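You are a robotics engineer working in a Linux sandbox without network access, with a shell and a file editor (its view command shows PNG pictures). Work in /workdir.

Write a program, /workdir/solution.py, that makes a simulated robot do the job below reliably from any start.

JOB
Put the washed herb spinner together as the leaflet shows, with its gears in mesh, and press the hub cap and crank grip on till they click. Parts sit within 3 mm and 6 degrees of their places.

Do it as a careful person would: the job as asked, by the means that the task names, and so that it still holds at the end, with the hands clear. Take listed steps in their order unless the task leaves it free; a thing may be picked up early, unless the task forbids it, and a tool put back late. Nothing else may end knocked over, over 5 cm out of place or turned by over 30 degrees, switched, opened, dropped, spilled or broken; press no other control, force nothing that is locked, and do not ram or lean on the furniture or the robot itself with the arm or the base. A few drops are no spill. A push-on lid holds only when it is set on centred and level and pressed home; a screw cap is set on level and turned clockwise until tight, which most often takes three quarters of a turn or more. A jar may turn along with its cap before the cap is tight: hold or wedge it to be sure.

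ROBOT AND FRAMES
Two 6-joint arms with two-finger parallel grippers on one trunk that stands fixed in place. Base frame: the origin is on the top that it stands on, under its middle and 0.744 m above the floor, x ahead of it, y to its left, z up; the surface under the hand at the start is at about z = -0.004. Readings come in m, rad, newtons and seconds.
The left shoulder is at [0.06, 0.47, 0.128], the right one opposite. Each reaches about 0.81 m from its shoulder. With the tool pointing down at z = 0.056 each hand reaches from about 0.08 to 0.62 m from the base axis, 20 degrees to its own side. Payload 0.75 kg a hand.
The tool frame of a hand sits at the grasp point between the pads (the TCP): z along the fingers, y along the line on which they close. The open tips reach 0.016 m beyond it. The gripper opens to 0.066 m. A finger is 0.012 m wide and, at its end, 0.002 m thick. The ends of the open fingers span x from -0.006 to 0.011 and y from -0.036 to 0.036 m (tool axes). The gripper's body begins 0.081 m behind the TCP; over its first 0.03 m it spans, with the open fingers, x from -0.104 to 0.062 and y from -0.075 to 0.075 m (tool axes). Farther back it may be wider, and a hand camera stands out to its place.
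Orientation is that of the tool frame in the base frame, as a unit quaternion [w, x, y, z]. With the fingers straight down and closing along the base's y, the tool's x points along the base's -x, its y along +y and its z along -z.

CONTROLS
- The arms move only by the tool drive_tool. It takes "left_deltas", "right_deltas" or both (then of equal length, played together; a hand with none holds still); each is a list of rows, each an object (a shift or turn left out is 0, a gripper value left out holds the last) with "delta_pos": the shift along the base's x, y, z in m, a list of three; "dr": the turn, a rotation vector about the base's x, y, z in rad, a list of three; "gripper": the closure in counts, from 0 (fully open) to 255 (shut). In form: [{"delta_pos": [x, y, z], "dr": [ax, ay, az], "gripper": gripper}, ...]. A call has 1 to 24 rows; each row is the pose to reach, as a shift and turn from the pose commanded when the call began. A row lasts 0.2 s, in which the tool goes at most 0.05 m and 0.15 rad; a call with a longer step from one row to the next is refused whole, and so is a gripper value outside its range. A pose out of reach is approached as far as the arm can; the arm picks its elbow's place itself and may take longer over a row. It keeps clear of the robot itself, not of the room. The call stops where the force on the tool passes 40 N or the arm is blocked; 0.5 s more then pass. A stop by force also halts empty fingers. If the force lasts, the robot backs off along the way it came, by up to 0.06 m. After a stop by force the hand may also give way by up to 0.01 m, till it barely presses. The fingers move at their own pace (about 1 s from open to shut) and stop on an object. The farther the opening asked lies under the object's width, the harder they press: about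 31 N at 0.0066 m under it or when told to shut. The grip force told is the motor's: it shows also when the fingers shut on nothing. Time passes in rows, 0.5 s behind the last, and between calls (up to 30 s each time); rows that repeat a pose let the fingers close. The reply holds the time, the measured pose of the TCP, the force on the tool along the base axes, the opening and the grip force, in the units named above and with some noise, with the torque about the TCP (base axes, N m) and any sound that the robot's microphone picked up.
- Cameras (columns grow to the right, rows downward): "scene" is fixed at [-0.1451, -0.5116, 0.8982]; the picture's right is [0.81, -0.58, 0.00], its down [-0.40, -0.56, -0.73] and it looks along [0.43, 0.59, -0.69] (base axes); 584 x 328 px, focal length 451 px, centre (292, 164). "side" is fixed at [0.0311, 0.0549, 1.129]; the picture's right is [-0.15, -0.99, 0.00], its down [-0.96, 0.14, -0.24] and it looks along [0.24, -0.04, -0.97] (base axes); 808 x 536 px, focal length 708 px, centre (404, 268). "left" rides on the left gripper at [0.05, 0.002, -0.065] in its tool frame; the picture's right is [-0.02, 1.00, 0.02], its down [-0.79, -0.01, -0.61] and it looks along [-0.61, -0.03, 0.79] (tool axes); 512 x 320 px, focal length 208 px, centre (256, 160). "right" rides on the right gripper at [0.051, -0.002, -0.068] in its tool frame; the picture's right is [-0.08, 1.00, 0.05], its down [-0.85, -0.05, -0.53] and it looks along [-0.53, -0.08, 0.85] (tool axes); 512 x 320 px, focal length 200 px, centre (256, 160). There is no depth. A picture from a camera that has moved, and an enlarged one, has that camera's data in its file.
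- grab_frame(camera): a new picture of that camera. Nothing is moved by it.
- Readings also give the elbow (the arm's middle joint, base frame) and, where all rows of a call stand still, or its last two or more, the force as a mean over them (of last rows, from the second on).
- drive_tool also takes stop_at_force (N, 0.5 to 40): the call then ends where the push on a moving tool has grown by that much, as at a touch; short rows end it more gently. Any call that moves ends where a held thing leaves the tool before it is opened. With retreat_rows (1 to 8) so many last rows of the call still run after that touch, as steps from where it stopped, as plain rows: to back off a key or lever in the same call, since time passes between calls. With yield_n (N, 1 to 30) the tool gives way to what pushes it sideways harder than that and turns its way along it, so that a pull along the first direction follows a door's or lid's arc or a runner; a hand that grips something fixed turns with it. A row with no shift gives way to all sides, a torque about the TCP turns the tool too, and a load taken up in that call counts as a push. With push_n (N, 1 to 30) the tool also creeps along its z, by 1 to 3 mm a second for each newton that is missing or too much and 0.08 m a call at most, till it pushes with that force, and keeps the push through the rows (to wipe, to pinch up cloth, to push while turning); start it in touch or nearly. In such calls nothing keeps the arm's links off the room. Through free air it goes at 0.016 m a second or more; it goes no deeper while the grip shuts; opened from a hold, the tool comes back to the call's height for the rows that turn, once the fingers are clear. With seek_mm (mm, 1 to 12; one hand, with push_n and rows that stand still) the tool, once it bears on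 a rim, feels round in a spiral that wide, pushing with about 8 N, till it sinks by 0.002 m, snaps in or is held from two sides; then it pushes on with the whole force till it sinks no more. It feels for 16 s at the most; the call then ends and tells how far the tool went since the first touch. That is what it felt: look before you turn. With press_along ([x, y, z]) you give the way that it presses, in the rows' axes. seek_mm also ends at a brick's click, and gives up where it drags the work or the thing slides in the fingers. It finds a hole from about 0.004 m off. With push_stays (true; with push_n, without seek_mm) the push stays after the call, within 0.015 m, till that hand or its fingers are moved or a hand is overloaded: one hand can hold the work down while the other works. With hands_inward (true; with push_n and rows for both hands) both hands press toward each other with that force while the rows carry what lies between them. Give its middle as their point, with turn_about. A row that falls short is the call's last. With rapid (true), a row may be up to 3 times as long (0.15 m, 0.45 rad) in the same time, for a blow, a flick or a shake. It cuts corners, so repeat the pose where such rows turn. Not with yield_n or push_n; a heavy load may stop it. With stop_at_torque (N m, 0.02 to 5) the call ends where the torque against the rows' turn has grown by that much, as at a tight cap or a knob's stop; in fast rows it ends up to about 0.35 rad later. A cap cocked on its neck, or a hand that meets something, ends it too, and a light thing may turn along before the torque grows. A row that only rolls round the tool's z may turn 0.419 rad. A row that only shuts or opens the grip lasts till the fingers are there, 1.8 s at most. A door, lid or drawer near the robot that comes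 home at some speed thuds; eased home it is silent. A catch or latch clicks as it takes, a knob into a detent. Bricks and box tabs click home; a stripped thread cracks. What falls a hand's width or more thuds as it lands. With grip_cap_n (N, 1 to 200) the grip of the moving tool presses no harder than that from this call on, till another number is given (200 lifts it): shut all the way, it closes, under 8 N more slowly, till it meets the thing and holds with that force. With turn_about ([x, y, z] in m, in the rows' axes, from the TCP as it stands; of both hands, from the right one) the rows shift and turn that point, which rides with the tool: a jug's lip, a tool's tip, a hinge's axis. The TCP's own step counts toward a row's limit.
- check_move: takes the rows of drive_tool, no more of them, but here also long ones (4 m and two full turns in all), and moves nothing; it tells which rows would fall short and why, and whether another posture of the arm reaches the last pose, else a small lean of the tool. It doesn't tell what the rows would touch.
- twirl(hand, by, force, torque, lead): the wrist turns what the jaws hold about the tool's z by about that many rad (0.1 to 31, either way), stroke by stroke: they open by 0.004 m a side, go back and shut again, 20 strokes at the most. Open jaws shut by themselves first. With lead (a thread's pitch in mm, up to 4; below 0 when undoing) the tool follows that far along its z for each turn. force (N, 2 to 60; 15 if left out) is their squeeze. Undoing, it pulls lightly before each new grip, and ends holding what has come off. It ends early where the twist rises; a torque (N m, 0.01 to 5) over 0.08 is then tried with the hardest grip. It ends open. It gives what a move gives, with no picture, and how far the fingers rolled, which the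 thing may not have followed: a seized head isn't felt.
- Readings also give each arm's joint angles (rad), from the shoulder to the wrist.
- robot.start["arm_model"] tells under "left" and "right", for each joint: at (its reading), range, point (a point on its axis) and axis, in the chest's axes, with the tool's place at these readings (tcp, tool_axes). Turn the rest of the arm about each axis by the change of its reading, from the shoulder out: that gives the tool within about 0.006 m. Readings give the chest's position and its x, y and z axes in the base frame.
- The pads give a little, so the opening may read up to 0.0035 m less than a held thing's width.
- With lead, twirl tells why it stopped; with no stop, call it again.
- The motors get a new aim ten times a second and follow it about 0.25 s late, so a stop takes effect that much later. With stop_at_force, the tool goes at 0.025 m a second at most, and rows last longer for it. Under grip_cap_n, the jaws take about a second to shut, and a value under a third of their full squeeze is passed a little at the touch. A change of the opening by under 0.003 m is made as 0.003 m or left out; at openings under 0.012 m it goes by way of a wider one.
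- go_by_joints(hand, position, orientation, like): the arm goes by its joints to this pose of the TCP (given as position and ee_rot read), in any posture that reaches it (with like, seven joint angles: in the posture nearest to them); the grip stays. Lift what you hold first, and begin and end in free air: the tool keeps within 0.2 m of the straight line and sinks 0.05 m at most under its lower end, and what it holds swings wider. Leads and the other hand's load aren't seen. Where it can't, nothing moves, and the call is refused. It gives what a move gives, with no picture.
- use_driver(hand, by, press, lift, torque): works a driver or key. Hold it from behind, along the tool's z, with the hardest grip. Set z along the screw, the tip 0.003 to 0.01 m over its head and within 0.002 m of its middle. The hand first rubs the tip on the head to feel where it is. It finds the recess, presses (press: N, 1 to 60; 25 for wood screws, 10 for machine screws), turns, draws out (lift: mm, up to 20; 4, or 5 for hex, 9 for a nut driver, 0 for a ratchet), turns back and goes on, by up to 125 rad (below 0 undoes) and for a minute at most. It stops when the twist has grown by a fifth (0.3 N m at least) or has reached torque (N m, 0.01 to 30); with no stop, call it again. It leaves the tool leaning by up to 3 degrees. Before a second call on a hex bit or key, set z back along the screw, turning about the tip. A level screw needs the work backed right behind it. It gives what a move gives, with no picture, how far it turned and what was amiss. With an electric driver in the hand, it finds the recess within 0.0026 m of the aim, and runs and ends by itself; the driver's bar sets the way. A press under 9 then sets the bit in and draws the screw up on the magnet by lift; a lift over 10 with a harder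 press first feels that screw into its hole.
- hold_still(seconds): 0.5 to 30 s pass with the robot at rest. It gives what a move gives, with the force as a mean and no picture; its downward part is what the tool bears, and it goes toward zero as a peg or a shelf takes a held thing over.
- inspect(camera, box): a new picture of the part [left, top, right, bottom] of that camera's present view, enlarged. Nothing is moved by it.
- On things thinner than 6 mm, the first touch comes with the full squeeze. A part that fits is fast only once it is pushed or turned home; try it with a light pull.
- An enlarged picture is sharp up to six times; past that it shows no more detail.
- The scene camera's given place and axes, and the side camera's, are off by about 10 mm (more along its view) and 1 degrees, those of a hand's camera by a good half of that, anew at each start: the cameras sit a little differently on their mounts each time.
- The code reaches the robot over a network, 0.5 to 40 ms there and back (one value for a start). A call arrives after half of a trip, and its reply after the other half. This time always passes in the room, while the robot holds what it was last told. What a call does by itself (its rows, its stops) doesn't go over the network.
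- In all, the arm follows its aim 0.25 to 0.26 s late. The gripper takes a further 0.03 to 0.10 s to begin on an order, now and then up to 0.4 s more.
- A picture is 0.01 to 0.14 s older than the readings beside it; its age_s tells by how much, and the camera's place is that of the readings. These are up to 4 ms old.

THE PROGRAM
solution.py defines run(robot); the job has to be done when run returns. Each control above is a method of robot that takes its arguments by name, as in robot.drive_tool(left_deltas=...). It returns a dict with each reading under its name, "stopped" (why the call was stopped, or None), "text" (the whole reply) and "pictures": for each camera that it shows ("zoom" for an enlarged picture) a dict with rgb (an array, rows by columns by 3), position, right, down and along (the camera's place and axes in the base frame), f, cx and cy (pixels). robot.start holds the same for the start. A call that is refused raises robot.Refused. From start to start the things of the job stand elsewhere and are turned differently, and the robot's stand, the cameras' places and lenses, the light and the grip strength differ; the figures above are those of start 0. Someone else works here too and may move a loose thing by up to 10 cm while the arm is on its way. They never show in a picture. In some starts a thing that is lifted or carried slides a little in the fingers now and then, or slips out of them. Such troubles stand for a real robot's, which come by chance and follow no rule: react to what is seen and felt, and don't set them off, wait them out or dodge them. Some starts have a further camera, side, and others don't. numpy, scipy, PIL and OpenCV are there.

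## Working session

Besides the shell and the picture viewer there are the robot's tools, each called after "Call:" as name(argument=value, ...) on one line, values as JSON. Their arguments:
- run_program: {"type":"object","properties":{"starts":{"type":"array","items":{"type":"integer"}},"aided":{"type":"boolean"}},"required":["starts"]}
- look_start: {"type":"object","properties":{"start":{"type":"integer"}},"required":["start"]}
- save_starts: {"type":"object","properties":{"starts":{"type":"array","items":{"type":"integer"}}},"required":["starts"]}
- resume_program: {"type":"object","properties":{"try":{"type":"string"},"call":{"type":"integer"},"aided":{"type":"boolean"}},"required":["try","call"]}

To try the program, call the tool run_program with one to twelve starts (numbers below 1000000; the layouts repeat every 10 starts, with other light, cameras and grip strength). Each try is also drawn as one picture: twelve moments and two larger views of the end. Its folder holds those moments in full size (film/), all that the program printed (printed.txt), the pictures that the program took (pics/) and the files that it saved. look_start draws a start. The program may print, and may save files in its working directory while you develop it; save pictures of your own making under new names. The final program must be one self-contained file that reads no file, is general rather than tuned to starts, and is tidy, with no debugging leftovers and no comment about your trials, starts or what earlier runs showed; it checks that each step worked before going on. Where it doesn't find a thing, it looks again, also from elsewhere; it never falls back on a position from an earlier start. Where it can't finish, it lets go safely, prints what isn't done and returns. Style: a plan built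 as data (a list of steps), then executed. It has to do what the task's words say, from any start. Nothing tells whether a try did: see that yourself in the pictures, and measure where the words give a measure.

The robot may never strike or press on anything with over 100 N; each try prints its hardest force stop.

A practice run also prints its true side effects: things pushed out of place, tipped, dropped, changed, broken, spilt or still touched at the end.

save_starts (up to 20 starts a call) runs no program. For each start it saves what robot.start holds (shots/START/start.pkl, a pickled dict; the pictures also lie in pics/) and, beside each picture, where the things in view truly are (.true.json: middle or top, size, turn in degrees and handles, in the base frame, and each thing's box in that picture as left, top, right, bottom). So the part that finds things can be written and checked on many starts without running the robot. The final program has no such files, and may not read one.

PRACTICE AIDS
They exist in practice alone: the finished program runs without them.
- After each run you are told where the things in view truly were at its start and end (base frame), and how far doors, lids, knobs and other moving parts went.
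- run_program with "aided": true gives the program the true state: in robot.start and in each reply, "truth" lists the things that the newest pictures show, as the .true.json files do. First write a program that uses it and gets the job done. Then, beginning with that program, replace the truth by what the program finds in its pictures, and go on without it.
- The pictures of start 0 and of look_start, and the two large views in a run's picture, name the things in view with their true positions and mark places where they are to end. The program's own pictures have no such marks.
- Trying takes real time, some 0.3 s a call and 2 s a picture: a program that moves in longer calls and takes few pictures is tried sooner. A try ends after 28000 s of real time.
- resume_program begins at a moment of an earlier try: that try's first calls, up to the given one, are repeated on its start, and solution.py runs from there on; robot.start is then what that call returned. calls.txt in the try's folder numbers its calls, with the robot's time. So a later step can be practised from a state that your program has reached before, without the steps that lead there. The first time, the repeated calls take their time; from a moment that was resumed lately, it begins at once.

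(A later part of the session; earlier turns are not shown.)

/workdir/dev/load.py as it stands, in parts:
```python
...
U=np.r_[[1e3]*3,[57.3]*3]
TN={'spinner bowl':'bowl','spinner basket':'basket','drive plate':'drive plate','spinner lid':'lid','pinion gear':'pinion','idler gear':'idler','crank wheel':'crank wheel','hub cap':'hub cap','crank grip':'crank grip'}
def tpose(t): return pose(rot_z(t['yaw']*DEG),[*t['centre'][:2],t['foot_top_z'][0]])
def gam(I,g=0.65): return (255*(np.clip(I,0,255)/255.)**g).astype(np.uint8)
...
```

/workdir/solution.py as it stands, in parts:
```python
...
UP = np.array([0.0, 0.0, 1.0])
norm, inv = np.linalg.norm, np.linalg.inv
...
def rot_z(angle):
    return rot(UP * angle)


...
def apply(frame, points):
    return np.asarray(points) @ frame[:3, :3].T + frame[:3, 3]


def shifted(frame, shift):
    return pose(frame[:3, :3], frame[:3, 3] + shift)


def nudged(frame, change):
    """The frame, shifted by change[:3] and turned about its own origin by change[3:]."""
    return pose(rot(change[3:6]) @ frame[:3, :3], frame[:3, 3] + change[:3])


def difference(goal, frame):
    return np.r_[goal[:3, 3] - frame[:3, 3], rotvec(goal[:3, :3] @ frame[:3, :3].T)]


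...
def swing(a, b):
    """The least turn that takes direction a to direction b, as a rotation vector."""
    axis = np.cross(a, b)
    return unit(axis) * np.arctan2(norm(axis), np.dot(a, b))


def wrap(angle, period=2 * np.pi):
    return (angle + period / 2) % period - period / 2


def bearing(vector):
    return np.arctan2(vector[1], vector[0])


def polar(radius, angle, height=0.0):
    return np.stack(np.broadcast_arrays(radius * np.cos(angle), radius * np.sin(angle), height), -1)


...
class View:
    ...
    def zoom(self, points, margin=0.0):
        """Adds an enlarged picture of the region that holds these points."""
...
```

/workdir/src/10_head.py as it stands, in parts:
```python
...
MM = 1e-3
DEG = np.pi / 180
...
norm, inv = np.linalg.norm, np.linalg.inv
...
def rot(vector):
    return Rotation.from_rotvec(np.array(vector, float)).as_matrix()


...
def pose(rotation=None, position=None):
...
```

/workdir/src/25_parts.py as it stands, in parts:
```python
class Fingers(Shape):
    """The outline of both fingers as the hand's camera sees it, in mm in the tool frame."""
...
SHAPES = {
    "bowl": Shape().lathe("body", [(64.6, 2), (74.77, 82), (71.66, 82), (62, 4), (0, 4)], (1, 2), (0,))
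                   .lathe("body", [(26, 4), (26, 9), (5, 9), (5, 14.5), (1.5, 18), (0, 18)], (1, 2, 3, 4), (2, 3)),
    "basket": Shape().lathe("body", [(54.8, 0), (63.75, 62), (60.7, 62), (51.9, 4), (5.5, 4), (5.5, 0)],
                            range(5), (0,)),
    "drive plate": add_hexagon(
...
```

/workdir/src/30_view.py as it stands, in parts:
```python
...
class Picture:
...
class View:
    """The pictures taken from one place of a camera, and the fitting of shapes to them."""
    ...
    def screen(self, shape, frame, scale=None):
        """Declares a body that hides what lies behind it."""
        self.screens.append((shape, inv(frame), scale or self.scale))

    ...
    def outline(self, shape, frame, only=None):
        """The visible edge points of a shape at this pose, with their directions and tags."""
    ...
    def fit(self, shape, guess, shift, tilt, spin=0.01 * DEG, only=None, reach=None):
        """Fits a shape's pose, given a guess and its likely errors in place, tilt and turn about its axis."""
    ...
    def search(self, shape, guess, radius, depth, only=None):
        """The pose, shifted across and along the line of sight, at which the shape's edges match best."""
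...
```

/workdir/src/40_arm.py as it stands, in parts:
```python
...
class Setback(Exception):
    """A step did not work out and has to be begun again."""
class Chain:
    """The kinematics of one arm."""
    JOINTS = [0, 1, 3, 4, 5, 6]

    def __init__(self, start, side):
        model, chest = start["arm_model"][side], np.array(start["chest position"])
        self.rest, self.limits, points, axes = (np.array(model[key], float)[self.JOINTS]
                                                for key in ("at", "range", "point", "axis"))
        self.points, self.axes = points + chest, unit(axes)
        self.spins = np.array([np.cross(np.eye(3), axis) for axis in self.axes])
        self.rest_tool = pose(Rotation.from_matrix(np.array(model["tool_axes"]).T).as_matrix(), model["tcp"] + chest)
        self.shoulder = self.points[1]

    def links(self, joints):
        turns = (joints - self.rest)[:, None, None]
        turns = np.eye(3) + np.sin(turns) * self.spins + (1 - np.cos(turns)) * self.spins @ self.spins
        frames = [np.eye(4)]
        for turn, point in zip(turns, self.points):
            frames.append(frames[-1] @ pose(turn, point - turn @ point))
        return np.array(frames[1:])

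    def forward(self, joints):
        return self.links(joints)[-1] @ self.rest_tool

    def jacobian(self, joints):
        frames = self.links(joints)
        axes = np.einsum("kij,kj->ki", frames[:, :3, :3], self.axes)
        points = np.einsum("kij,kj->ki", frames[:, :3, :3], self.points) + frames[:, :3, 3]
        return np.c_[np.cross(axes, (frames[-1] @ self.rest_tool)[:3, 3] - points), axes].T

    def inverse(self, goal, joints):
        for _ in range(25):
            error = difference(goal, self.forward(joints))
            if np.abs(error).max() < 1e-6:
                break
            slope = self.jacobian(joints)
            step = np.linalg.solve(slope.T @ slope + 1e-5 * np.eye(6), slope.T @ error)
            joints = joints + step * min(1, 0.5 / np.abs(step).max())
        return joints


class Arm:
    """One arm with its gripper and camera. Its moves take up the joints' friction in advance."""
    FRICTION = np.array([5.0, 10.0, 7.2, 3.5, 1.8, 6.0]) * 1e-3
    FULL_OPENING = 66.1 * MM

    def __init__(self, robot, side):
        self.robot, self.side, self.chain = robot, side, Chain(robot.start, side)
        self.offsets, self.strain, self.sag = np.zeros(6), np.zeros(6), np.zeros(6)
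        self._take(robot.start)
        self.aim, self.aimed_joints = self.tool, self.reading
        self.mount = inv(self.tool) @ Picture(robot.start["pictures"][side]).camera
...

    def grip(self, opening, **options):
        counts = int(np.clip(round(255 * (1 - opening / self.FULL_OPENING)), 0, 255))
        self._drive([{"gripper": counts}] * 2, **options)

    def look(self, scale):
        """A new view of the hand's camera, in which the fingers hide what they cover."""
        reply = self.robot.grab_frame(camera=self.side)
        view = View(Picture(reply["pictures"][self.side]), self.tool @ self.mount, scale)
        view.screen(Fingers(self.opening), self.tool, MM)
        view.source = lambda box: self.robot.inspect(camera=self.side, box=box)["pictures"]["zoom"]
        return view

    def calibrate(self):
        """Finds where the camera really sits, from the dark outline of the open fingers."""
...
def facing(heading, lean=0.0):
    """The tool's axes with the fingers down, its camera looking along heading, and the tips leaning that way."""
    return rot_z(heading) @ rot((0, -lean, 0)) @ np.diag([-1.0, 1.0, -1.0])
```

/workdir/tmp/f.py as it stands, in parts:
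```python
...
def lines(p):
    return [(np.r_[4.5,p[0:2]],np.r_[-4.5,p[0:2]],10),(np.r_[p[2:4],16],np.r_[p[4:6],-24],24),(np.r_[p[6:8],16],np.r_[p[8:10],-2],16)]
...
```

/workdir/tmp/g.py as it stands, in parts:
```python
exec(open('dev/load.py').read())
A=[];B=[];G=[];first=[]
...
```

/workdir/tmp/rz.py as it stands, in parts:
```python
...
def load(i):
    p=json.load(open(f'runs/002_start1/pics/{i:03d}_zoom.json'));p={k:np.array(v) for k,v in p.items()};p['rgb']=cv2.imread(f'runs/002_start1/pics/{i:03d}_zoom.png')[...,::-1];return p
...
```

```bash
cd /workdir && cat > tmp/h.py <<'EOF'
exec(open('dev/load.py').read())
from scipy.optimize import least_squares
BIG=('bowl','basket','drive plate','lid','crank wheel')
out={}
for k in range(20,30):
    st,log,fx=pickle.load(open(f'runs/009_start{k}/log.pkl','rb'))
    T={TN[t['name']]:t for l in [st,*log,*fx.values()] for t in l['truth'] if t['name'] in TN}
    s0=T['lid']['size'][0]/0.1575
    for side in('left','right'):
        c=Chain(st,side);obs=[]
        for i,l in enumerate(log):
            if l['side']!=side:continue
            tool=c.forward(l['q']);v=View(Picture(l['pic']),tool@l['mount'],s0);v.screen(Fingers(l['w']),tool,MM)
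            for n in BIG:
                g=tpose(T[n]);S=SHAPES[n];m=len(v.outline(S,g)[0]);sc=v.screens;v.screens=[];v.pictures[0].size=v.pictures[0].size;v.screens=sc
                if m<150:continue
                g=v.search(S,g,0.04,0.02);g=v.search(S,g,0.008,0.01);f=v.fit(S,g,0.01,4*DEG,3*DEG,reach=0.005)
                if f.score>0.4 and f.count>150:obs.append((i,n,l['q'],l['mount'],inv(v.camera)@f.pose,f))
        out[k,side]=(c.__dict__,obs,T,s0)
pickle.dump(out,open('tmp/h.pkl','wb'))
EOF
cat > tmp/i.py <<'EOF'
exec(open('dev/load.py').read())
from scipy.optimize import least_squares
BIG=('bowl','basket','drive plate','lid','crank wheel')
for (k,side),(d,obs,T,s0) in pickle.load(open('tmp/h.pkl','rb')).items():
    if side!='left':continue
    c=Chain.__new__(Chain);c.__dict__=d
    def raw(x):
        r=[]
        for i,n,q,mount,L,f in obs:
            L=L.copy();L[:3,3]*=x[6];W=c.forward(q+x[:6]*DEG)@mount@L;j=BIG.index(n)
            r.append(np.r_[(W[:3,3]-np.r_[x[8+2*j:10+2*j],x[7]])/MM,W[:2,2]/DEG])
        return np.array(r)
    x0=np.r_[np.zeros(6),1,T['bowl']['foot_top_z'][0],np.concatenate([T[n]['centre'][:2] for n in BIG])]
    res=lambda x:np.r_[(raw(x)/[1,1,1.5,.6,.6]).ravel(),(x-x0)/np.r_[.3,.3,.3,3,3,3,.05,.02,[.05]*10]]
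    x=least_squares(res,x0,loss='soft_l1',x_scale='jac').x
    print(k,len(obs),'off',x[:6],'s %.3f %.3f'%(s0,x[6]),'dz,dxy',((x-x0)[7:]/MM).round(0),'res',1.48*np.median(np.abs(raw(x)),0))
    if k==20:
        for o,r in zip(obs,raw(x)):print('  ',o[0],o[1],round(o[5].score,2),o[5].count,r,np.sqrt(np.diag(o[5].spread))*U)
EOF
python tmp/h.py; python tmp/i.py
```

```text
20 12 off [ 0.   -0.04  0.17  0.09 -0.28  4.45] s 0.965 1.005 dz,dxy [ 1. -0.  0.  0.  0. -0.  0.  0.  1.  1.  0.] res [0.56 0.64 0.65 0.24 0.24]
   0 bowl 0.64 288 [-0.45  1.24  0.8   0.07 -0.08] [0.19 0.42 0.45 0.08 0.14 3.  ]
   0 drive plate 0.63 428 [-0.33  0.43  0.47  0.43 -0.11] [0.22 0.11 0.35 0.16 0.19 2.31]
   2 lid 0.53 949 [ 0.38  0.85 -1.01  0.3   0.04] [0.07 0.28 0.28 0.11 0.1  0.18]
   3 bowl 0.66 516 [-0.24 -0.28  0.15  0.26  0.28] [0.13 0.12 0.21 0.08 0.09 3.  ]
   3 drive plate 0.62 335 [-0.08 -0.04 -0.4  -0.18  0.06] [0.37 0.11 0.45 0.14 0.17 1.93]
   3 lid 0.59 890 [ 0.81 -2.45 -4.33 -0.13  0.69] [0.41 0.66 0.58 0.15 0.15 0.33]
   3 crank wheel 0.61 483 [-0.37 -0.43 -0.04 -0.23  0.22] [0.12 0.54 0.49 0.22 0.23 0.26]
   4 lid 0.54 1036 [-0.16  0.15 -0.27  0.11  0.3 ] [0.26 0.17 0.28 0.11 0.12 0.24]
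   4 crank wheel 0.61 427 [ 0.37  0.43  1.93 -0.6  -0.03] [0.17 0.22 0.34 0.31 0.27 0.29]
   5 lid 0.54 439 [-1.46  0.12 -0.35  0.15  0.34] [0.27 0.29 0.45 0.19 0.21 0.4 ]
   6 bowl 0.63 406 [ 0.85 -0.59  0.9   0.07  0.3 ] [0.06 0.07 0.08 0.1  0.12 3.  ]
   7 drive plate 0.64 409 [ 0.42 -0.38  0.03  0.02  0.07] [0.1  0.05 0.15 0.1  0.12 1.88]
21 15 off [ 0.01  0.07  0.08 -1.94 -0.25  0.82] s 0.971 1.006 dz,dxy [1. 3. 6. 1. 7. 0. 0. 6. 7. 6. 4.] res [0.41 0.38 0.98 0.16 0.22]
22 14 off [ 0.01 -0.57  0.3  -0.17 -1.24 -0.25] s 0.965 0.998 dz,dxy [ 5.  0.  1.  1. -0.  0.  0.  1.  3.  1.  3.] res [1.02 0.6  2.37 0.21 0.2 ]
23 14 off [-0.01 -0.05  0.19  2.65 -0.13 -1.15] s 0.952 1.007 dz,dxy [-0. -3. -8. -0. -9.  0.  0. -7. -9. -8. -7.] res [0.26 0.66 1.42 0.12 0.26]
24 14 off [-0.01 -0.19  0.11  2.46  0.54 -0.38] s 0.940 0.994 dz,dxy [  2.  -7.  -4.   0.   0.  -4.  -8. -11.  -5.  -9.  -4.] res [0.75 0.77 3.96 0.25 0.53]
25 15 off [ 0.02 -0.08  0.07 -4.06  0.03  2.  ] s 0.965 1.000 dz,dxy [ 2.  8. 11.  3. 14.  2.  9. 11. 14. 13.  8.] res [0.99 0.75 1.91 0.47 0.28]
26 12 off [-0.   -0.24  0.09  1.25 -1.7  -4.77] s 0.952 1.002 dz,dxy [ 2.  4. -3.  6. -5.  0.  0.  2. -3.  3. -3.] res [0.34 0.38 1.61 0.21 0.26]
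27 18 off [ 0.01 -0.19  0.45 -2.55 -0.67 -4.11] s 1.022 1.004 dz,dxy [0. 5. 5. 0. 0. 1. 7. 6. 8. 7. 3.] res [0.76 0.85 1.53 0.33 0.39]
28 16 off [-0.01 -0.17  0.3  -0.27  3.45  2.35] s 1.010 1.014 dz,dxy [ -0. -14.  -1.   0.   0. -12.  -0. -13.  -4. -14.  -5.] res [0.39 0.85 1.81 0.16 0.42]
29 16 off [-0.01 -0.    0.08  1.28  0.92 -1.14] s 0.940 1.006 dz,dxy [ 0. -5. -4.  0.  0. -4. -4. -7. -4. -7. -4.] res [0.4  0.51 1.24 0.33 0.35]
```

```bash
cd /workdir && cat > tmp/i.py <<'EOF'
exec(open('dev/load.py').read())
from scipy.optimize import least_squares
BIG=('bowl','basket','drive plate','lid','crank wheel')
for (k,side),(d,obs,T,s0) in pickle.load(open('tmp/h.pkl','rb')).items():
    if side!='left':continue
    c=Chain.__new__(Chain);c.__dict__=d;obs=[o for o in obs if o[5].score>0.5 and (o[1]!='basket' or o[5].score>0.6)]
    def raw(x):
        r=[]
        for i,n,q,mount,L,f in obs:
            L=L.copy();L[:3,3]*=x[6];W=c.forward(q+x[:6]*DEG)@pose(rot(x[18:21]*DEG),x[21:24]*MM)@mount@L;j=BIG.index(n)
            r.append(np.r_[(W[:3,3]-np.r_[x[8+2*j:10+2*j],x[7]])/MM,W[:2,2]/DEG])
        return np.array(r)
    x0=np.r_[np.zeros(6),1,T['bowl']['foot_top_z'][0],np.concatenate([T[n]['centre'][:2] for n in BIG]),np.zeros(6)]
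    for nm,pj,pt in(('joint',[3]*6,[1e-3]*6),('tool',[1e-3]*6,[3,3,3,10,10,10])):
        res=lambda x:np.r_[(raw(x)/[.6,.6,1.2,.3,.3]).ravel(),(x-x0)/np.r_[pj,.05,[.0005]*11,pt]]
        o=least_squares(res,x0,loss='soft_l1',x_scale='jac');x=o.x
        print(k,nm,len(obs),round(o.cost),x[:6] if nm=='joint' else x[18:],'s %.3f'%(x[6]),'res',1.48*np.median(np.abs(raw(x)),0))
EOF
python tmp/i.py
```

```text
20 joint 12 23 [ 0.1  -0.06  0.36  0.04 -0.48  4.48] s 1.005 res [0.45 0.56 0.59 0.29 0.26]
20 tool 12 23 [ 0.05 -0.16 -4.4   0.   -0.88  1.82] s 1.005 res [0.53 0.55 0.64 0.29 0.26]
21 joint 15 28 [ 0.84  0.2   0.05 -1.97 -0.35  0.82] s 1.008 res [0.37 0.25 0.92 0.13 0.21]
21 tool 15 42 [-1.78 -0.12  0.25 -1.07  0.56  2.  ] s 1.005 res [0.86 0.73 1.24 0.16 0.17]
22 joint 13 47 [ 0.21 -0.56  1.21 -0.24 -2.12 -0.06] s 1.000 res [0.51 0.92 2.   0.23 0.22]
22 tool 13 48 [-0.12 -1.4   0.3  -2.   -0.38  3.43] s 0.997 res [0.46 0.53 3.33 0.12 0.28]
23 joint 14 25 [-1.06 -0.29  0.61  2.53 -0.28 -1.04] s 1.004 res [0.28 0.74 1.32 0.1  0.16]
23 tool 14 34 [ 2.3  -0.01 -0.39  2.38 -0.94 -0.43] s 1.009 res [0.88 1.08 2.06 0.11 0.17]
24 joint 8 35 [-1.06 -0.19  0.23  2.4   0.41 -0.42] s 1.002 res [0.27 0.59 3.82 0.19 0.56]
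24 tool 8 33 [ 2.29  0.49 -0.94  1.91 -0.2  -0.17] s 1.001 res [0.63 0.73 4.06 0.38 0.56]
25 joint 13 28 [ 1.55  0.2  -0.08 -4.02 -0.07  1.89] s 1.006 res [0.34 0.68 2.23 0.4  0.2 ]
25 tool 13 68 [-3.48  0.08  0.24 -1.61  3.42  1.48] s 1.003 res [0.77 1.4  1.46 0.25 0.37]
26 joint 12 28 [ 0.04 -0.88  1.32  1.18 -2.22 -4.52] s 0.999 res [0.43 0.66 0.91 0.19 0.24]
26 tool 12 31 [ 1.13 -1.85  4.26 -1.11 -3.91  1.05] s 0.999 res [0.71 0.72 2.12 0.2  0.26]
27 joint 16 46 [ 0.94 -0.25  0.66 -2.6  -0.81 -4.05] s 1.005 res [0.58 0.82 1.18 0.37 0.34]
27 tool 16 56 [-2.36 -0.24  5.39 -0.19  2.26  2.18] s 1.002 res [0.53 0.85 1.04 0.34 0.43]
28 joint 15 83 [-1.26  0.5  -0.96 -0.28  3.99  2.16] s 1.024 res [0.7  0.71 2.59 0.09 0.41]
28 tool 15 111 [-0.66  3.61 -2.92  8.04  8.66 -4.76] s 1.035 res [1.67 0.94 1.82 0.23 0.64]
29 joint 16 32 [-0.77  0.19 -0.16  1.26  0.97 -1.2 ] s 1.008 res [0.52 0.67 1.21 0.3  0.33]
29 tool 16 47 [ 1.03  1.    0.27  2.64  1.01 -1.99] s 1.014 res [0.62 0.67 1.22 0.33 0.37]
```

```bash
cd /workdir && cat > tmp/j.py <<'EOF'
exec(open('dev/load.py').read())
for (k,side),(d,obs,T,s0) in pickle.load(open('tmp/h.pkl','rb')).items():
    if side=='left':print(k,' '.join(f"{n[:6]}:{round(t['size'][0]*1e3)}x{round(t['size'][2]*1e3)}" for n,t in sorted(T.items())))
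EOF
python tmp/j.py; cat >> tmp/i.py <<'EOF'
        if k in(24,28) and nm=='joint':
            for o,r in zip(obs,raw(x)):print('  ',o[0],o[1],round(o[5].score,2),o[5].count,r)
EOF
python tmp/i.py | grep '^  '
```

```text
20 basket:124x60 bowl:144x79 crank :20x27 crank :93x42 drive :123x53 hub ca:21x14 idler:32x17 lid:152x26 pinion:26x17
21 basket:125x61 bowl:146x80 crank :20x27 crank :94x43 drive :124x54 hub ca:21x14 idler:32x18 lid:153x26 pinion:27x18
22 basket:124x60 bowl:144x80 crank :20x27 crank :93x42 drive :123x53 hub ca:21x14 idler:32x17 lid:152x26 pinion:26x17
23 basket:122x59 bowl:143x79 crank :19x27 crank :92x42 drive :122x53 hub ca:20x13 idler:32x17 lid:150x26 pinion:26x17
24 basket:120x59 bowl:140x77 crank :19x26 crank :91x41 drive :120x52 hub ca:20x13 idler:31x17 lid:148x25 pinion:26x17
25 basket:124x60 bowl:145x80 crank :20x27 crank :93x42 drive :124x54 hub ca:21x14 idler:32x18 lid:152x26 pinion:26x18
26 basket:122x59 bowl:142x79 crank :19x27 crank :92x42 drive :121x53 hub ca:20x13 idler:32x17 lid:150x26 pinion:26x17
27 basket:131x64 bowl:153x84 crank :21x29 crank :99x45 drive :130x57 hub ca:22x14 idler:34x18 lid:161x28 pinion:28x18
28 basket:129x63 bowl:151x83 crank :21x28 crank :97x44 drive :129x56 hub ca:22x14 idler:33x18 lid:159x27 pinion:28x18
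29 basket:120x58 bowl:140x77 crank :19x26 crank :90x41 drive :120x52 hub ca:20x13 idler:31x17 lid:148x25 pinion:26x17
   0 drive plate 0.59 428 [-0.28  0.41  3.59 -0.04 -0.65]
   3 bowl 0.54 516 [-1.27  0.87  1.26  0.1  -0.11]
   3 drive plate 0.52 354 [-0.07 -0.73  1.63 -0.42 -0.37]
   3 lid 0.52 966 [ 0.09 -0.2  -5.3  -0.57  0.27]
   3 crank wheel 0.55 485 [ 0.07 -2.41 -5.64  0.08  0.76]
   4 crank wheel 0.56 516 [ 1.49  0.03 -2.78  0.37  0.69]
   6 bowl 0.52 493 [ 0.09  0.05 -0.35  0.11  0.04]
   7 drive plate 0.6 307 [-0.41 -0.38  2.39 -0.15  0.39]
   0 bowl 0.55 229 [-0.66  1.37  1.75  0.22  0.04]
   0 drive plate 0.61 428 [-0.76  0.78  2.24  0.29 -0.24]
   2 lid 0.51 980 [-0.71  1.69 -2.38 -0.02  0.29]
   3 bowl 0.64 516 [ 0.21  0.35  1.75 -0.09  0.15]
   3 drive plate 0.63 430 [-0.44  0.06  1.78 -0.02  0.07]
   3 crank wheel 0.61 446 [ 0.01 -2.27 -1.96  0.2   0.74]
   4 bowl 0.69 445 [-0.26 -1.05 -0.32 -0.04  0.3 ]
   4 lid 0.53 1012 [ 1.16 -2.26 -3.19 -0.42  0.59]
   4 crank wheel 0.61 502 [-0.66 -0.98 -1.65  0.03  0.93]
   5 bowl 0.66 437 [-0.48  0.41  0.06 -0.03  0.28]
   5 lid 0.53 1008 [ 1.48 -0.42 -2.51 -0.44  0.45]
   5 crank wheel 0.61 503 [-0.1   0.48 -0.71  0.01  0.79]
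   6 bowl 0.7 186 [ 0.16  0.02  0.39 -0.    0.15]
   6 drive plate 0.61 376 [-0.47 -0.08  0.06 -0.1   0.08]
   7 drive plate 0.61 417 [ 0.8   0.29  1.58  0.06 -0.06]
```

```bash
cd /workdir
python - <<'EOF'
s=open('/workdir/src/40_arm.py').read()
a=s.index('    def jacobian');b=s.index('    def inverse')
s=s[:a]+'''    def skeleton(self, joints):
        """The joints' axes, a point on each, and the TCP."""
        frames = self.links(joints)
        axes = np.einsum("kij,kj->ki", frames[:, :3, :3], self.axes)
        points = np.einsum("kij,kj->ki", frames[:, :3, :3], self.points) + frames[:, :3, 3]
        return axes, points, (frames[-1] @ self.rest_tool)[:3, 3]

    def jacobian(self, joints):
        axes, points, tcp = self.skeleton(joints)
        return np.c_[np.cross(axes, tcp - points), axes].T

    def droop(self, joints):
        """How far each joint's aim has to lead it to bear the arm's own weight."""
        axes, points, tcp = self.skeleton(joints)
        limbs = np.diff([points[1], points[2], points[4], tcp], axis=0)
        return (self.SOFTNESS * np.cross(axes[:, None], limbs)[..., 2]).sum(1)

'''+s[b:]
s=s.replace('''    JOINTS = [0, 1, 3, 4, 5, 6]
''','''    JOINTS = [0, 1, 3, 4, 5, 6]
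    SOFTNESS = np.array([[0, 0, 0], [30, 30, 10], [0, 31, 40], [0, 0, 0], [0, 0, 31], [0, 0, 0]]) * 1e-3
''')
a=s.index('    FRICTION =');b=s.index('    def grip(')
s=s[:a]+'''    FRICTION = np.array([4.8, 8.0, 8.5, 2.5, 2.2, 5.2]) * 1e-3
    FULL_OPENING = 66.1 * MM

    def __init__(self, robot, side):
        self.robot, self.side, self.chain = robot, side, Chain(robot.start, side)
        self.offsets, self.strain, self.lead, self.friction = np.zeros(6), np.zeros(6), np.zeros(6), self.FRICTION
        self._take(robot.start)
        self._reset_aim(self.chain.droop(self.reading))
        self.mount = inv(self.tool) @ Picture(robot.start["pictures"][side]).camera

    def _take(self, reply):
        self.reply = reply
        self.reading = np.array(reply[self.side + "_joint angles"], float)[Chain.JOINTS]
        self.opening = reply[self.side + "_grip_width"]

    def _reset_aim(self, lead):
        self.wanted, self.aim, self.strain = self.reading, self.reading + lead, np.zeros(6)

    def _rebase(self):
        """Takes the place where the arm has come to rest as the one that its present aim stands for."""
        self.wanted = self.reading
        self.lead = self.aim - self.reading - self.strain - self.chain.droop(self.reading)

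    @property
    def joints(self):
        return self.reading + self.offsets

    @property
    def tool(self):
        return self.chain.forward(self.joints)

    @property
    def goal(self):
        """Where the tool would be if nothing held it back."""
        return self.chain.forward(self.wanted + self.offsets)

    def heading(self, point):
        return bearing(point[:2] - self.chain.shoulder[:2])

    def _drive(self, rows, **options):
        self._take(self.robot.drive_tool(**{self.side + "_deltas": rows}, **options))
        note_reply(self)  #dbg

    def _send(self, aims, **options):
        """Sends joint aims as rows of tool poses."""
        for first in range(0, len(aims), 24):
            batch, origin = aims[first:first + 24], self.chain.forward(self.aim)
            changes = [difference(self.chain.forward(aim), origin).tolist() for aim in batch]
            self._drive([{"delta_pos": c[:3], "dr": c[3:]} for c in changes], **options)
            self.aim = batch[-1]
            if self.reply["stopped"] or "short" in self.reply["text"]:
                self._reset_aim(self.chain.droop(self.reading))
                raise Setback(f"the {self.side} arm stopped: {self.reply['stopped'] or 'out of reach'}")

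    def _follow(self, path, **options):
        """Takes the joints along a path, each aim leading by the friction in its direction of travel."""
        aims, anchor = [], path[0]
        travel = np.ptp(path, axis=0)
        for joints in path[1:]:
            moving = np.abs(joints - anchor) > np.minimum(0.5e-3, travel / 20)
            self.strain = np.where(moving, np.sign(joints - anchor) * self.friction, self.strain) * (travel > 0.4e-3)
            anchor, self.wanted = np.where(moving, joints, anchor), joints - self.offsets
            aims.append(self.wanted + self.chain.droop(self.wanted) + self.lead + self.strain)
        self._send(aims + aims[-1:], **options)

    def move(self, *goals, speed=0.16, touching=False, **options):
        """Moves the tool through poses in straight lines. In touch it goes on from its goal, not from its place."""
        if not touching:
            self._rebase()
        path = [self.wanted + self.offsets]
        for goal in goals:
            origin = self.chain.forward(path[-1])
            change = difference(goal, origin)
            length = max(norm(change[:3]), 0.3 * norm(change[3:])) / (0.2 * speed)
            paces = np.ones(1) if length < 0.4 else np.r_[0.35, np.ones(int(length + 0.3)), 0.35]
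            for share in np.cumsum(paces) / paces.sum():
                path.append(self.chain.inverse(nudged(origin, change * share), path[-1]))
        self._follow(path, **options)
        note("   move", self.side, change * U, "miss", difference(self.tool, goal) * U)  #dbg

    def trim(self, point, shift, spin=0.0):
        """Shifts a point of the tool sideways by the wrist alone, whose steps are the finest."""
        self._rebase()
        slope = self.chain.jacobian(self.joints)[:, 3:]
        sideways = slope[:3] + np.cross(slope[3:].T, point - self.tool[:3, 3]).T
        step = np.linalg.solve(np.vstack([sideways[:2], slope[5]]), np.r_[shift[:2], spin])
        self._follow([self.joints, self.joints + np.r_[0, 0, 0, step]])
        note("   trim", shift[:2] / MM, spin / DEG)  #dbg

    def feel_friction(self):
        """Measures each joint's friction by rocking it a little in free air."""
        middle, reach, readings = self.aim, 2 * self.FRICTION + 6e-3, []
        for side in (1, -1, 1, -1, 1, -1):
            self._send(list(np.linspace(self.aim, middle + side * reach, 5)[1:]))
            readings.append(side * self.reading)
        self.friction = np.clip(reach - np.mean(readings, 0), 0.4 * self.FRICTION, 2 * self.FRICTION)
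        self.strain = -self.friction
        note("friction", self.side, self.friction * 1e3, (reach - np.add(readings[1:], readings[:-1]) / 2).std(0) * 1e3)  #dbg

'''+s[b:]
open('/workdir/src/40_arm.py','w').write(s)
EOF
cat > build.py <<'EOF'
import glob,sys
args=sys.argv[1:]
text=''.join(open(f).read() for f in sorted(glob.glob('/workdir/src/*.py')))
if 'final' in args: text=''.join(l for l in text.splitlines(True) if not l.rstrip().endswith('#dbg')).rstrip()+'\n'
else: text+=''.join(open(f'/workdir/dev/{f}.py').read() for f in ['hook']+args)
compile(text,'solution.py','exec');open('/workdir/solution.py','w').write(text)
EOF
cat > dev/hook.py <<'EOF'
import pickle,time
np.set_printoptions(precision=2,suppress=True,linewidth=200)
U=np.r_[[1e3]*3,[57.3]*3]
TN={'spinner bowl':'bowl','spinner basket':'basket','drive plate':'drive plate','spinner lid':'lid','pinion gear':'pinion','idler gear':'idler','crank wheel':'crank wheel','hub cap':'hub cap','crank grip':'crank grip'}
DBG=dict(n=0,robot=None,log=None)
def note(*a):
    if DBG['log']: print(DBG['n'],*[round(float(x),2) if isinstance(x,float) else x for x in a],file=DBG['log'],flush=True)
def note_reply(arm):
    t=arm.reply['text'];odd=[l for l in t.split('\n') if l and not l.startswith(('left_','right_','chest','t:'))]
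    if odd!=DBG.get('plain'): note('   TEXT',' | '.join(odd)[:300])
    DBG.setdefault('plain',odd)
def keep(tag,view,items):
    if DBG['log']:
        pickle.dump(dict(n=DBG['n'],tag=tag,pics=[p.n for p in view.pictures],camera=view.camera,scale=view.scale/MM,items=items,screens=[(getattr(s,'half',None) or next((k for k,v in SHAPES.items() if v is s),None),b,c) for s,b,c in view.screens]),DBG['views']);DBG['views'].flush()
def snap(point,size=0.12,cams=('scene',)):
    r=DBG['robot']
    for c in cams:
        p=r.start['pictures'].get(c)
        if p is None: continue
        P=Picture(p);v=View(P,P.camera,1);v.source=lambda box:r.inspect(camera=c,box=box)['pictures']['zoom'];v.zoom(point,size);note('snap',c)
class Counted:
    def __init__(s,r): s.r=r;s.start=r.start;s.Refused=r.Refused;DBG.update(robot=s,log=open('log.txt','w'),views=open('views.pkl','wb'),truth=r.start.get('truth'))
    def __getattr__(s,k):
        def call(**a):
            x=getattr(s.r,k)(**a);DBG['n']+=1
            for c,p in (x.get('pictures') or {}).items():p['n']='%03d_%s'%(DBG['n'],c)
            if x.get('truth'):DBG['truth']=x['truth']
            return x
        return call
_pi=Picture.__init__
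def _pj(s,d): _pi(s,d);s.n=d.get('n')
Picture.__init__=_pj
def tpose(t): return pose(rot_z(t['yaw']*DEG),[*t['centre'][:2],t['foot_top_z'][0]])
def note_truth(kind):
    for t in DBG['truth'] or []:
        if TN.get(t['name'])==kind: note('   truth',kind,t['centre'],t['foot_top_z'],t['yaw'],t.get('tilt'))
if 'run' in globals():
    _run=run
    def run(robot): _run(Counted(robot))
EOF
cat > dev/x2.py <<'EOF'
from scipy.optimize import least_squares
TIP=np.array([2.5,0,15])*MM
MARK={'pinion':('hex',60,20),'idler':('teeth',24,12),'lid':('pins',120,60),'crank wheel':('pins',360,120),'drive plate':('hex',60,20)}
class Part:
    def __init__(s,kind,p): s.kind=kind;s.pose=p;s.shape=SHAPES[kind]
class Job:
    def __init__(s,robot):
        s.robot=robot;s.a=Arm(robot,'left');s.b=Arm(robot,'right');s.scale=0.98
    def measure(s,arm,part,doubt,view=None,spin=False,tilt=2,zoom=True):
        view=view or arm.look(s.scale);S=part.shape;g=part.pose;pts=view.outline(S,g)[0]
        if zoom and len(pts):view.zoom(pts,doubt+2*MM)
        only=['body','shaft'] if spin else None
        if doubt>8*MM:g=view.search(S,g,doubt,10*MM,only)
        if doubt>2*MM:g=view.search(S,g,min(doubt,5*MM),4*MM,only)
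        f=view.fit(S,g,4*MM,tilt*DEG,(0.01 if spin or part.kind not in MARK else 3)*DEG,only,reach=(5 if np.abs(S.points[:,0]).max()>30 else 2)*MM)
        if spin and part.kind in MARK:
            tag,per,n=MARK[part.kind];g,lead=view.spin(S,f.pose,tag,per*DEG,n,0.5*MM if tag=='pins' else 0.15*MM);f=view.fit(S,g,2*MM,tilt*DEG,3*DEG,reach=1.5*MM);note('   spin lead',lead)
        note('  see',part.kind,f.score,f.count,{k:round(v,2) for k,v in f.scores.items()},'d',difference(f.pose,part.pose)*U,'z',f.pose[2,3]/MM,'tilt',f.pose[:2,2]/DEG,'yaw',bearing(f.pose[:3,0])/DEG)
        keep('see',view,[(part.kind,f.pose)]);part.pose=f.pose;return f,view
    def calib(s,arm,part):
        c=part.pose[:3,3];h=arm.heading(c);obs=[]
        for i,(u,v,z) in enumerate([(0.02,0,0.24),(0.0,0.06,0.16),(0.0,-0.06,0.16),(0.02,0,0.115)]):
            p=c+rot_z(h)@[u,v,z];arm.move(pose(facing(arm.heading(p)),p))
            if i==0:note('cal',arm.calibrate());arm.feel_friction()
            f,view=s.measure(arm,part,25*MM,tilt=4);obs.append((arm.reading,inv(view.camera)@f.pose))
        J=arm.chain.jacobian(arm.reading)[:3]
        def raw(x):
            W=np.array([arm.chain.forward(q+x[:6]*DEG)@arm.mount@pose(L[:3,:3],L[:3,3]*x[6]) for q,L in obs])
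            return np.c_[(W[:,:3,3]-x[7:])/MM,W[:,:2,2]/DEG]
        x=least_squares(lambda x:np.r_[(raw(x)/[.5,.5,.6,.2,.2]).ravel(),x[:6]/[1,.5,.7,3,3,3],J@x[:6]*DEG/(2*MM)],np.r_[np.zeros(6),1,c],x_scale='jac').x
        arm.offsets=x[:6]*DEG;s.scale*=x[6];part.pose=pose(None,x[7:]);note('offsets',x[:6],'scale',s.scale*100,(x[7:]-c)/MM,raw(x).ravel())
    def travel(s,arm,G,z):
        a=arm.tool;up=shifted(a,UP*max(0,z-a[2,3]));ov=shifted(G,UP*max(0,z-G[2,3]));arm.move(up,ov,G)
    def pick(s,arm,part,side=1,lean=0.0,dh=0):
        r,z,w,op={'basket':(61.6,52,3,26),'drive plate':(0,41,8,30),'lid':(50.65,17,3.3,22),'pinion':(0,10,19.6,36),'idler':(0,10,14,36),'crank wheel':(36,28.5,10,30),'hub cap':(0,3,22,40),'crank grip':(0,12,21,40)}[part.kind]
        h=arm.heading(part.pose[:3,3])+dh
        def G(up):
            if part.kind=='crank wheel':
                b=bearing(part.pose[:3,0]);hh=h+wrap(b+np.pi/2-h,np.pi)*(lean==0)
            else: hh=h;b=h+side*np.pi/2
            R=facing(hh,lean);return pose(R,part.pose[:3,3]+polar(r,b,z)*s.scale*MM-R@TIP+UP*up)
        arm.grip(op*MM);s.travel(arm,G(0.06),0.17);s.measure(arm,part,20*MM,spin=True)
        arm.move(G(0.022),speed=0.08);s.measure(arm,part,5*MM)
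        arm.move(G(0.008),speed=0.03);s.measure(arm,part,2*MM)
        arm.move(G(0),speed=0.02);s.measure(arm,part,2*MM)
        e=G(0)[:3,3]-arm.tool[:3,3]
        if norm(e[:2])>0.8*MM:arm.trim(arm.tool[:3,3],e);s.measure(arm,part,2*MM)
        before=inv(arm.tool)@part.pose
        arm.grip(0);note('grip',arm.opening/MM,w*s.scale,arm.reply[arm.side+'_grip_force']);s.measure(arm,part,3*MM,tilt=4)
        part.hand=inv(arm.tool)@part.pose;note('closed',difference(part.hand,before)*U)
        arm.move(shifted(arm.tool,UP*0.04),speed=0.06);part.pose=arm.tool@part.hand;s.measure(arm,part,5*MM,tilt=6);s.measure(arm,part,2*MM,tilt=6);snap(part.pose[:3,3]);note_truth(part.kind)
        part.hand=inv(arm.tool)@part.pose;note('lifted',difference(part.hand,before)*U,arm.opening/MM)
    def both(s,arm,part,base,doubt):
        part.pose=arm.tool@part.hand;view=arm.look(s.scale);s.measure(arm,part,2*MM,view);part.hand=inv(arm.tool)@part.pose
        view.screen(part.shape,part.pose)
        for p in s.placed:
            if p is not base:view.screen(p.shape,shifted(p.pose,base.pose[:3,3]-base.home))
        s.measure(arm,base,doubt,view)
    def place(s,arm,part,base,at,entry,drop=0.0,yaw=None):
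        k=s.scale*MM;base.home=base.pose[:3,3].copy()
        seat=lambda up:apply(base.pose,np.array(at)*k+UP*up*MM)
        def spin(): return 0.0 if yaw is None else wrap(bearing(base.pose[:3,0])+yaw[0]-bearing(part.pose[:3,0]),yaw[1])
        def G(up,turn=0):
            R=rot_z(turn)@part.pose[:3,:3];R=rot(swing(R[:,2],base.pose[:3,2]))@R
            return pose(R,seat(up))@inv(part.hand)
        def err():
            e=(part.pose[:3,3]-seat(0))/MM;note(' ERR',part.kind,e,'tilt',(part.pose[:2,2]-base.pose[:2,2])/DEG,'spin',spin()/DEG,'F',arm.reply['left_wrist_force']);return e
        t=wrap(arm.heading(seat(0))-bearing(-arm.tool[:3,0]))
        if yaw:t+=wrap(spin()-t,yaw[1])
        g=G(entry+25,t);s.travel(arm,g,g[2,3]+0.01);s.both(arm,part,base,15*MM);err()
        for up in(10,3):
            arm.move(G(entry+up,spin()),speed=0.03);s.both(arm,part,base,3*MM);e=err()
        for i in range(4):
            if norm(e[:2])<0.45:break
            arm.trim(part.pose[:3,3],-e*MM);s.both(arm,part,base,2*MM);e=err()
        snap(seat(entry))
        for i in range(12):
            step=min(e[2]-drop,max(6,entry/5));z=e[2]
            if step<0.7:break
            arm.move(shifted(arm.tool,-UP*step*MM-np.r_[e[:2],0]*MM*(norm(e[:2])>1)),speed=0.02);s.both(arm,part,base,2*MM);e=err()
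            if z-e[2]<step-2.5:note('STUCK');snap(seat(0),0.05);break
        arm.grip(arm.opening+5*MM);s.measure(arm,part,5*MM);err();snap(seat(0))
        arm.move(shifted(arm.tool,UP*0.02),speed=0.03);arm.move(shifted(arm.tool,UP*0.03));arm.grip(0.066);s.measure(arm,part,6*MM,spin=True);err();note_truth(part.kind);s.placed.append(part)
def run(robot):
    robot=Counted(robot);j=Job(robot);a=j.a
    P={}
    for t in robot.start['truth']:
        if t['name'] in TN:P.setdefault(TN[t['name']],[]).append(Part(TN[t['name']],tpose(t)))
    j.travel(j.b,pose(facing(0),[0.28,-0.47,0.27]),0.27);a.move(shifted(a.tool,UP*max(0,0.26-a.tool[2,3])))
    bowl,basket,plate,lid,pin,wheel=(P[k][0] for k in('bowl','basket','drive plate','lid','pinion','crank wheel'));j.calib(a,bowl);j.placed=[bowl]
    ln=lambda p:float(np.clip((norm(p.pose[:2,3]-a.chain.shoulder[:2])-0.54)/0.19,0,0.8))
    j.pick(a,basket);j.place(a,basket,bowl,(0,0,9),73,drop=4)
    j.pick(a,plate);j.place(a,plate,bowl,(0,0,65),17)
    j.pick(a,lid,lean=ln(lid));j.place(a,lid,bowl,(0,0,71),45)
    DBG['robot']=None
    pickle.dump(({k:[p.pose for p in v] for k,v in P.items()},j.scale,{k:v for k,v in a.__dict__.items() if k not in('robot','chain','reply')}),open('state.pkl','wb'))
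EOF
python build.py x2
```

```text
(no output)
```

Call:
run_program(starts=[23], aided=true)

```text
start 23: the program ran to its end; ended at 136 s after 235 calls; force stops 0; side effects: none; picture: runs/010_start23/film.png
truly, at the start (base frame, m): spinner bowl middle [0.367, 0.237, 0.038], turned -86.0 degrees; spinner basket middle [0.438, 0.434, 0.029], turned -74.0 degrees; drive plate middle [0.286, 0.413, 0.026], turned -70.0 degrees; spinner lid middle [0.455, 0.041, 0.012], turned -91.0 degrees; pinion gear middle [0.365, -0.064, 0.008], turned -120.0 degrees; idler gear middle [0.206, 0.243, 0.008], turned -44.0 degrees; idler gear middle [0.261, 0.194, 0.008], turned -91.0 degrees; idler gear middle [0.348, 0.533, 0.008], turned -116.0 degrees; crank wheel middle [0.318, 0.027, 0.02], turned -77.0 degrees; hub cap middle [0.218, -0.023, 0.006], turned 99.0 degrees; crank grip middle [0.214, 0.147, 0.013], turned 138.0 degrees; seal ring middle [0.301, -0.459, 0.015], turned -90.0 degrees; carbon cartridge middle [0.345, -0.331, 0.045], turned -83.0 degrees; filter base middle [0.483, -0.537, 0.022], turned -107.0 degrees; seal ring middle [0.3, -0.558, 0.015], turned -90.0 degrees; seal rest middle [0.3, -0.558, 0.006], turned -90.0 degrees
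truly, at the end (base frame, m): spinner bowl middle [0.368, 0.239, 0.038], turned -87.0 degrees; spinner basket middle [0.368, 0.238, 0.038], turned -109.0 degrees; drive plate middle [0.368, 0.239, 0.088], turned -93.0 degrees; spinner lid middle [0.368, 0.239, 0.083], turned -77.0 degrees; pinion gear middle [0.365, -0.064, 0.008], turned -120.0 degrees; idler gear middle [0.206, 0.243, 0.008], turned -44.0 degrees; idler gear middle [0.261, 0.194, 0.008], turned -91.0 degrees; idler gear middle [0.348, 0.533, 0.008], turned -116.0 degrees; crank wheel middle [0.318, 0.027, 0.02], turned -77.0 degrees; hub cap middle [0.218, -0.023, 0.006], turned 99.0 degrees; crank grip middle [0.214, 0.147, 0.013], turned 138.0 degrees; seal ring middle [0.301, -0.459, 0.015], turned -90.0 degrees; seal ring middle [0.3, -0.558, 0.015], turned -90.0 degrees; carbon cartridge middle [0.345, -0.331, 0.045], turned -83.0 degrees; herb spinner leaflet middle [0.677, 0.265, 0.142], turned -87.0 degrees; seal rest middle [0.3, -0.558, 0.006], turned -90.0 degrees
```

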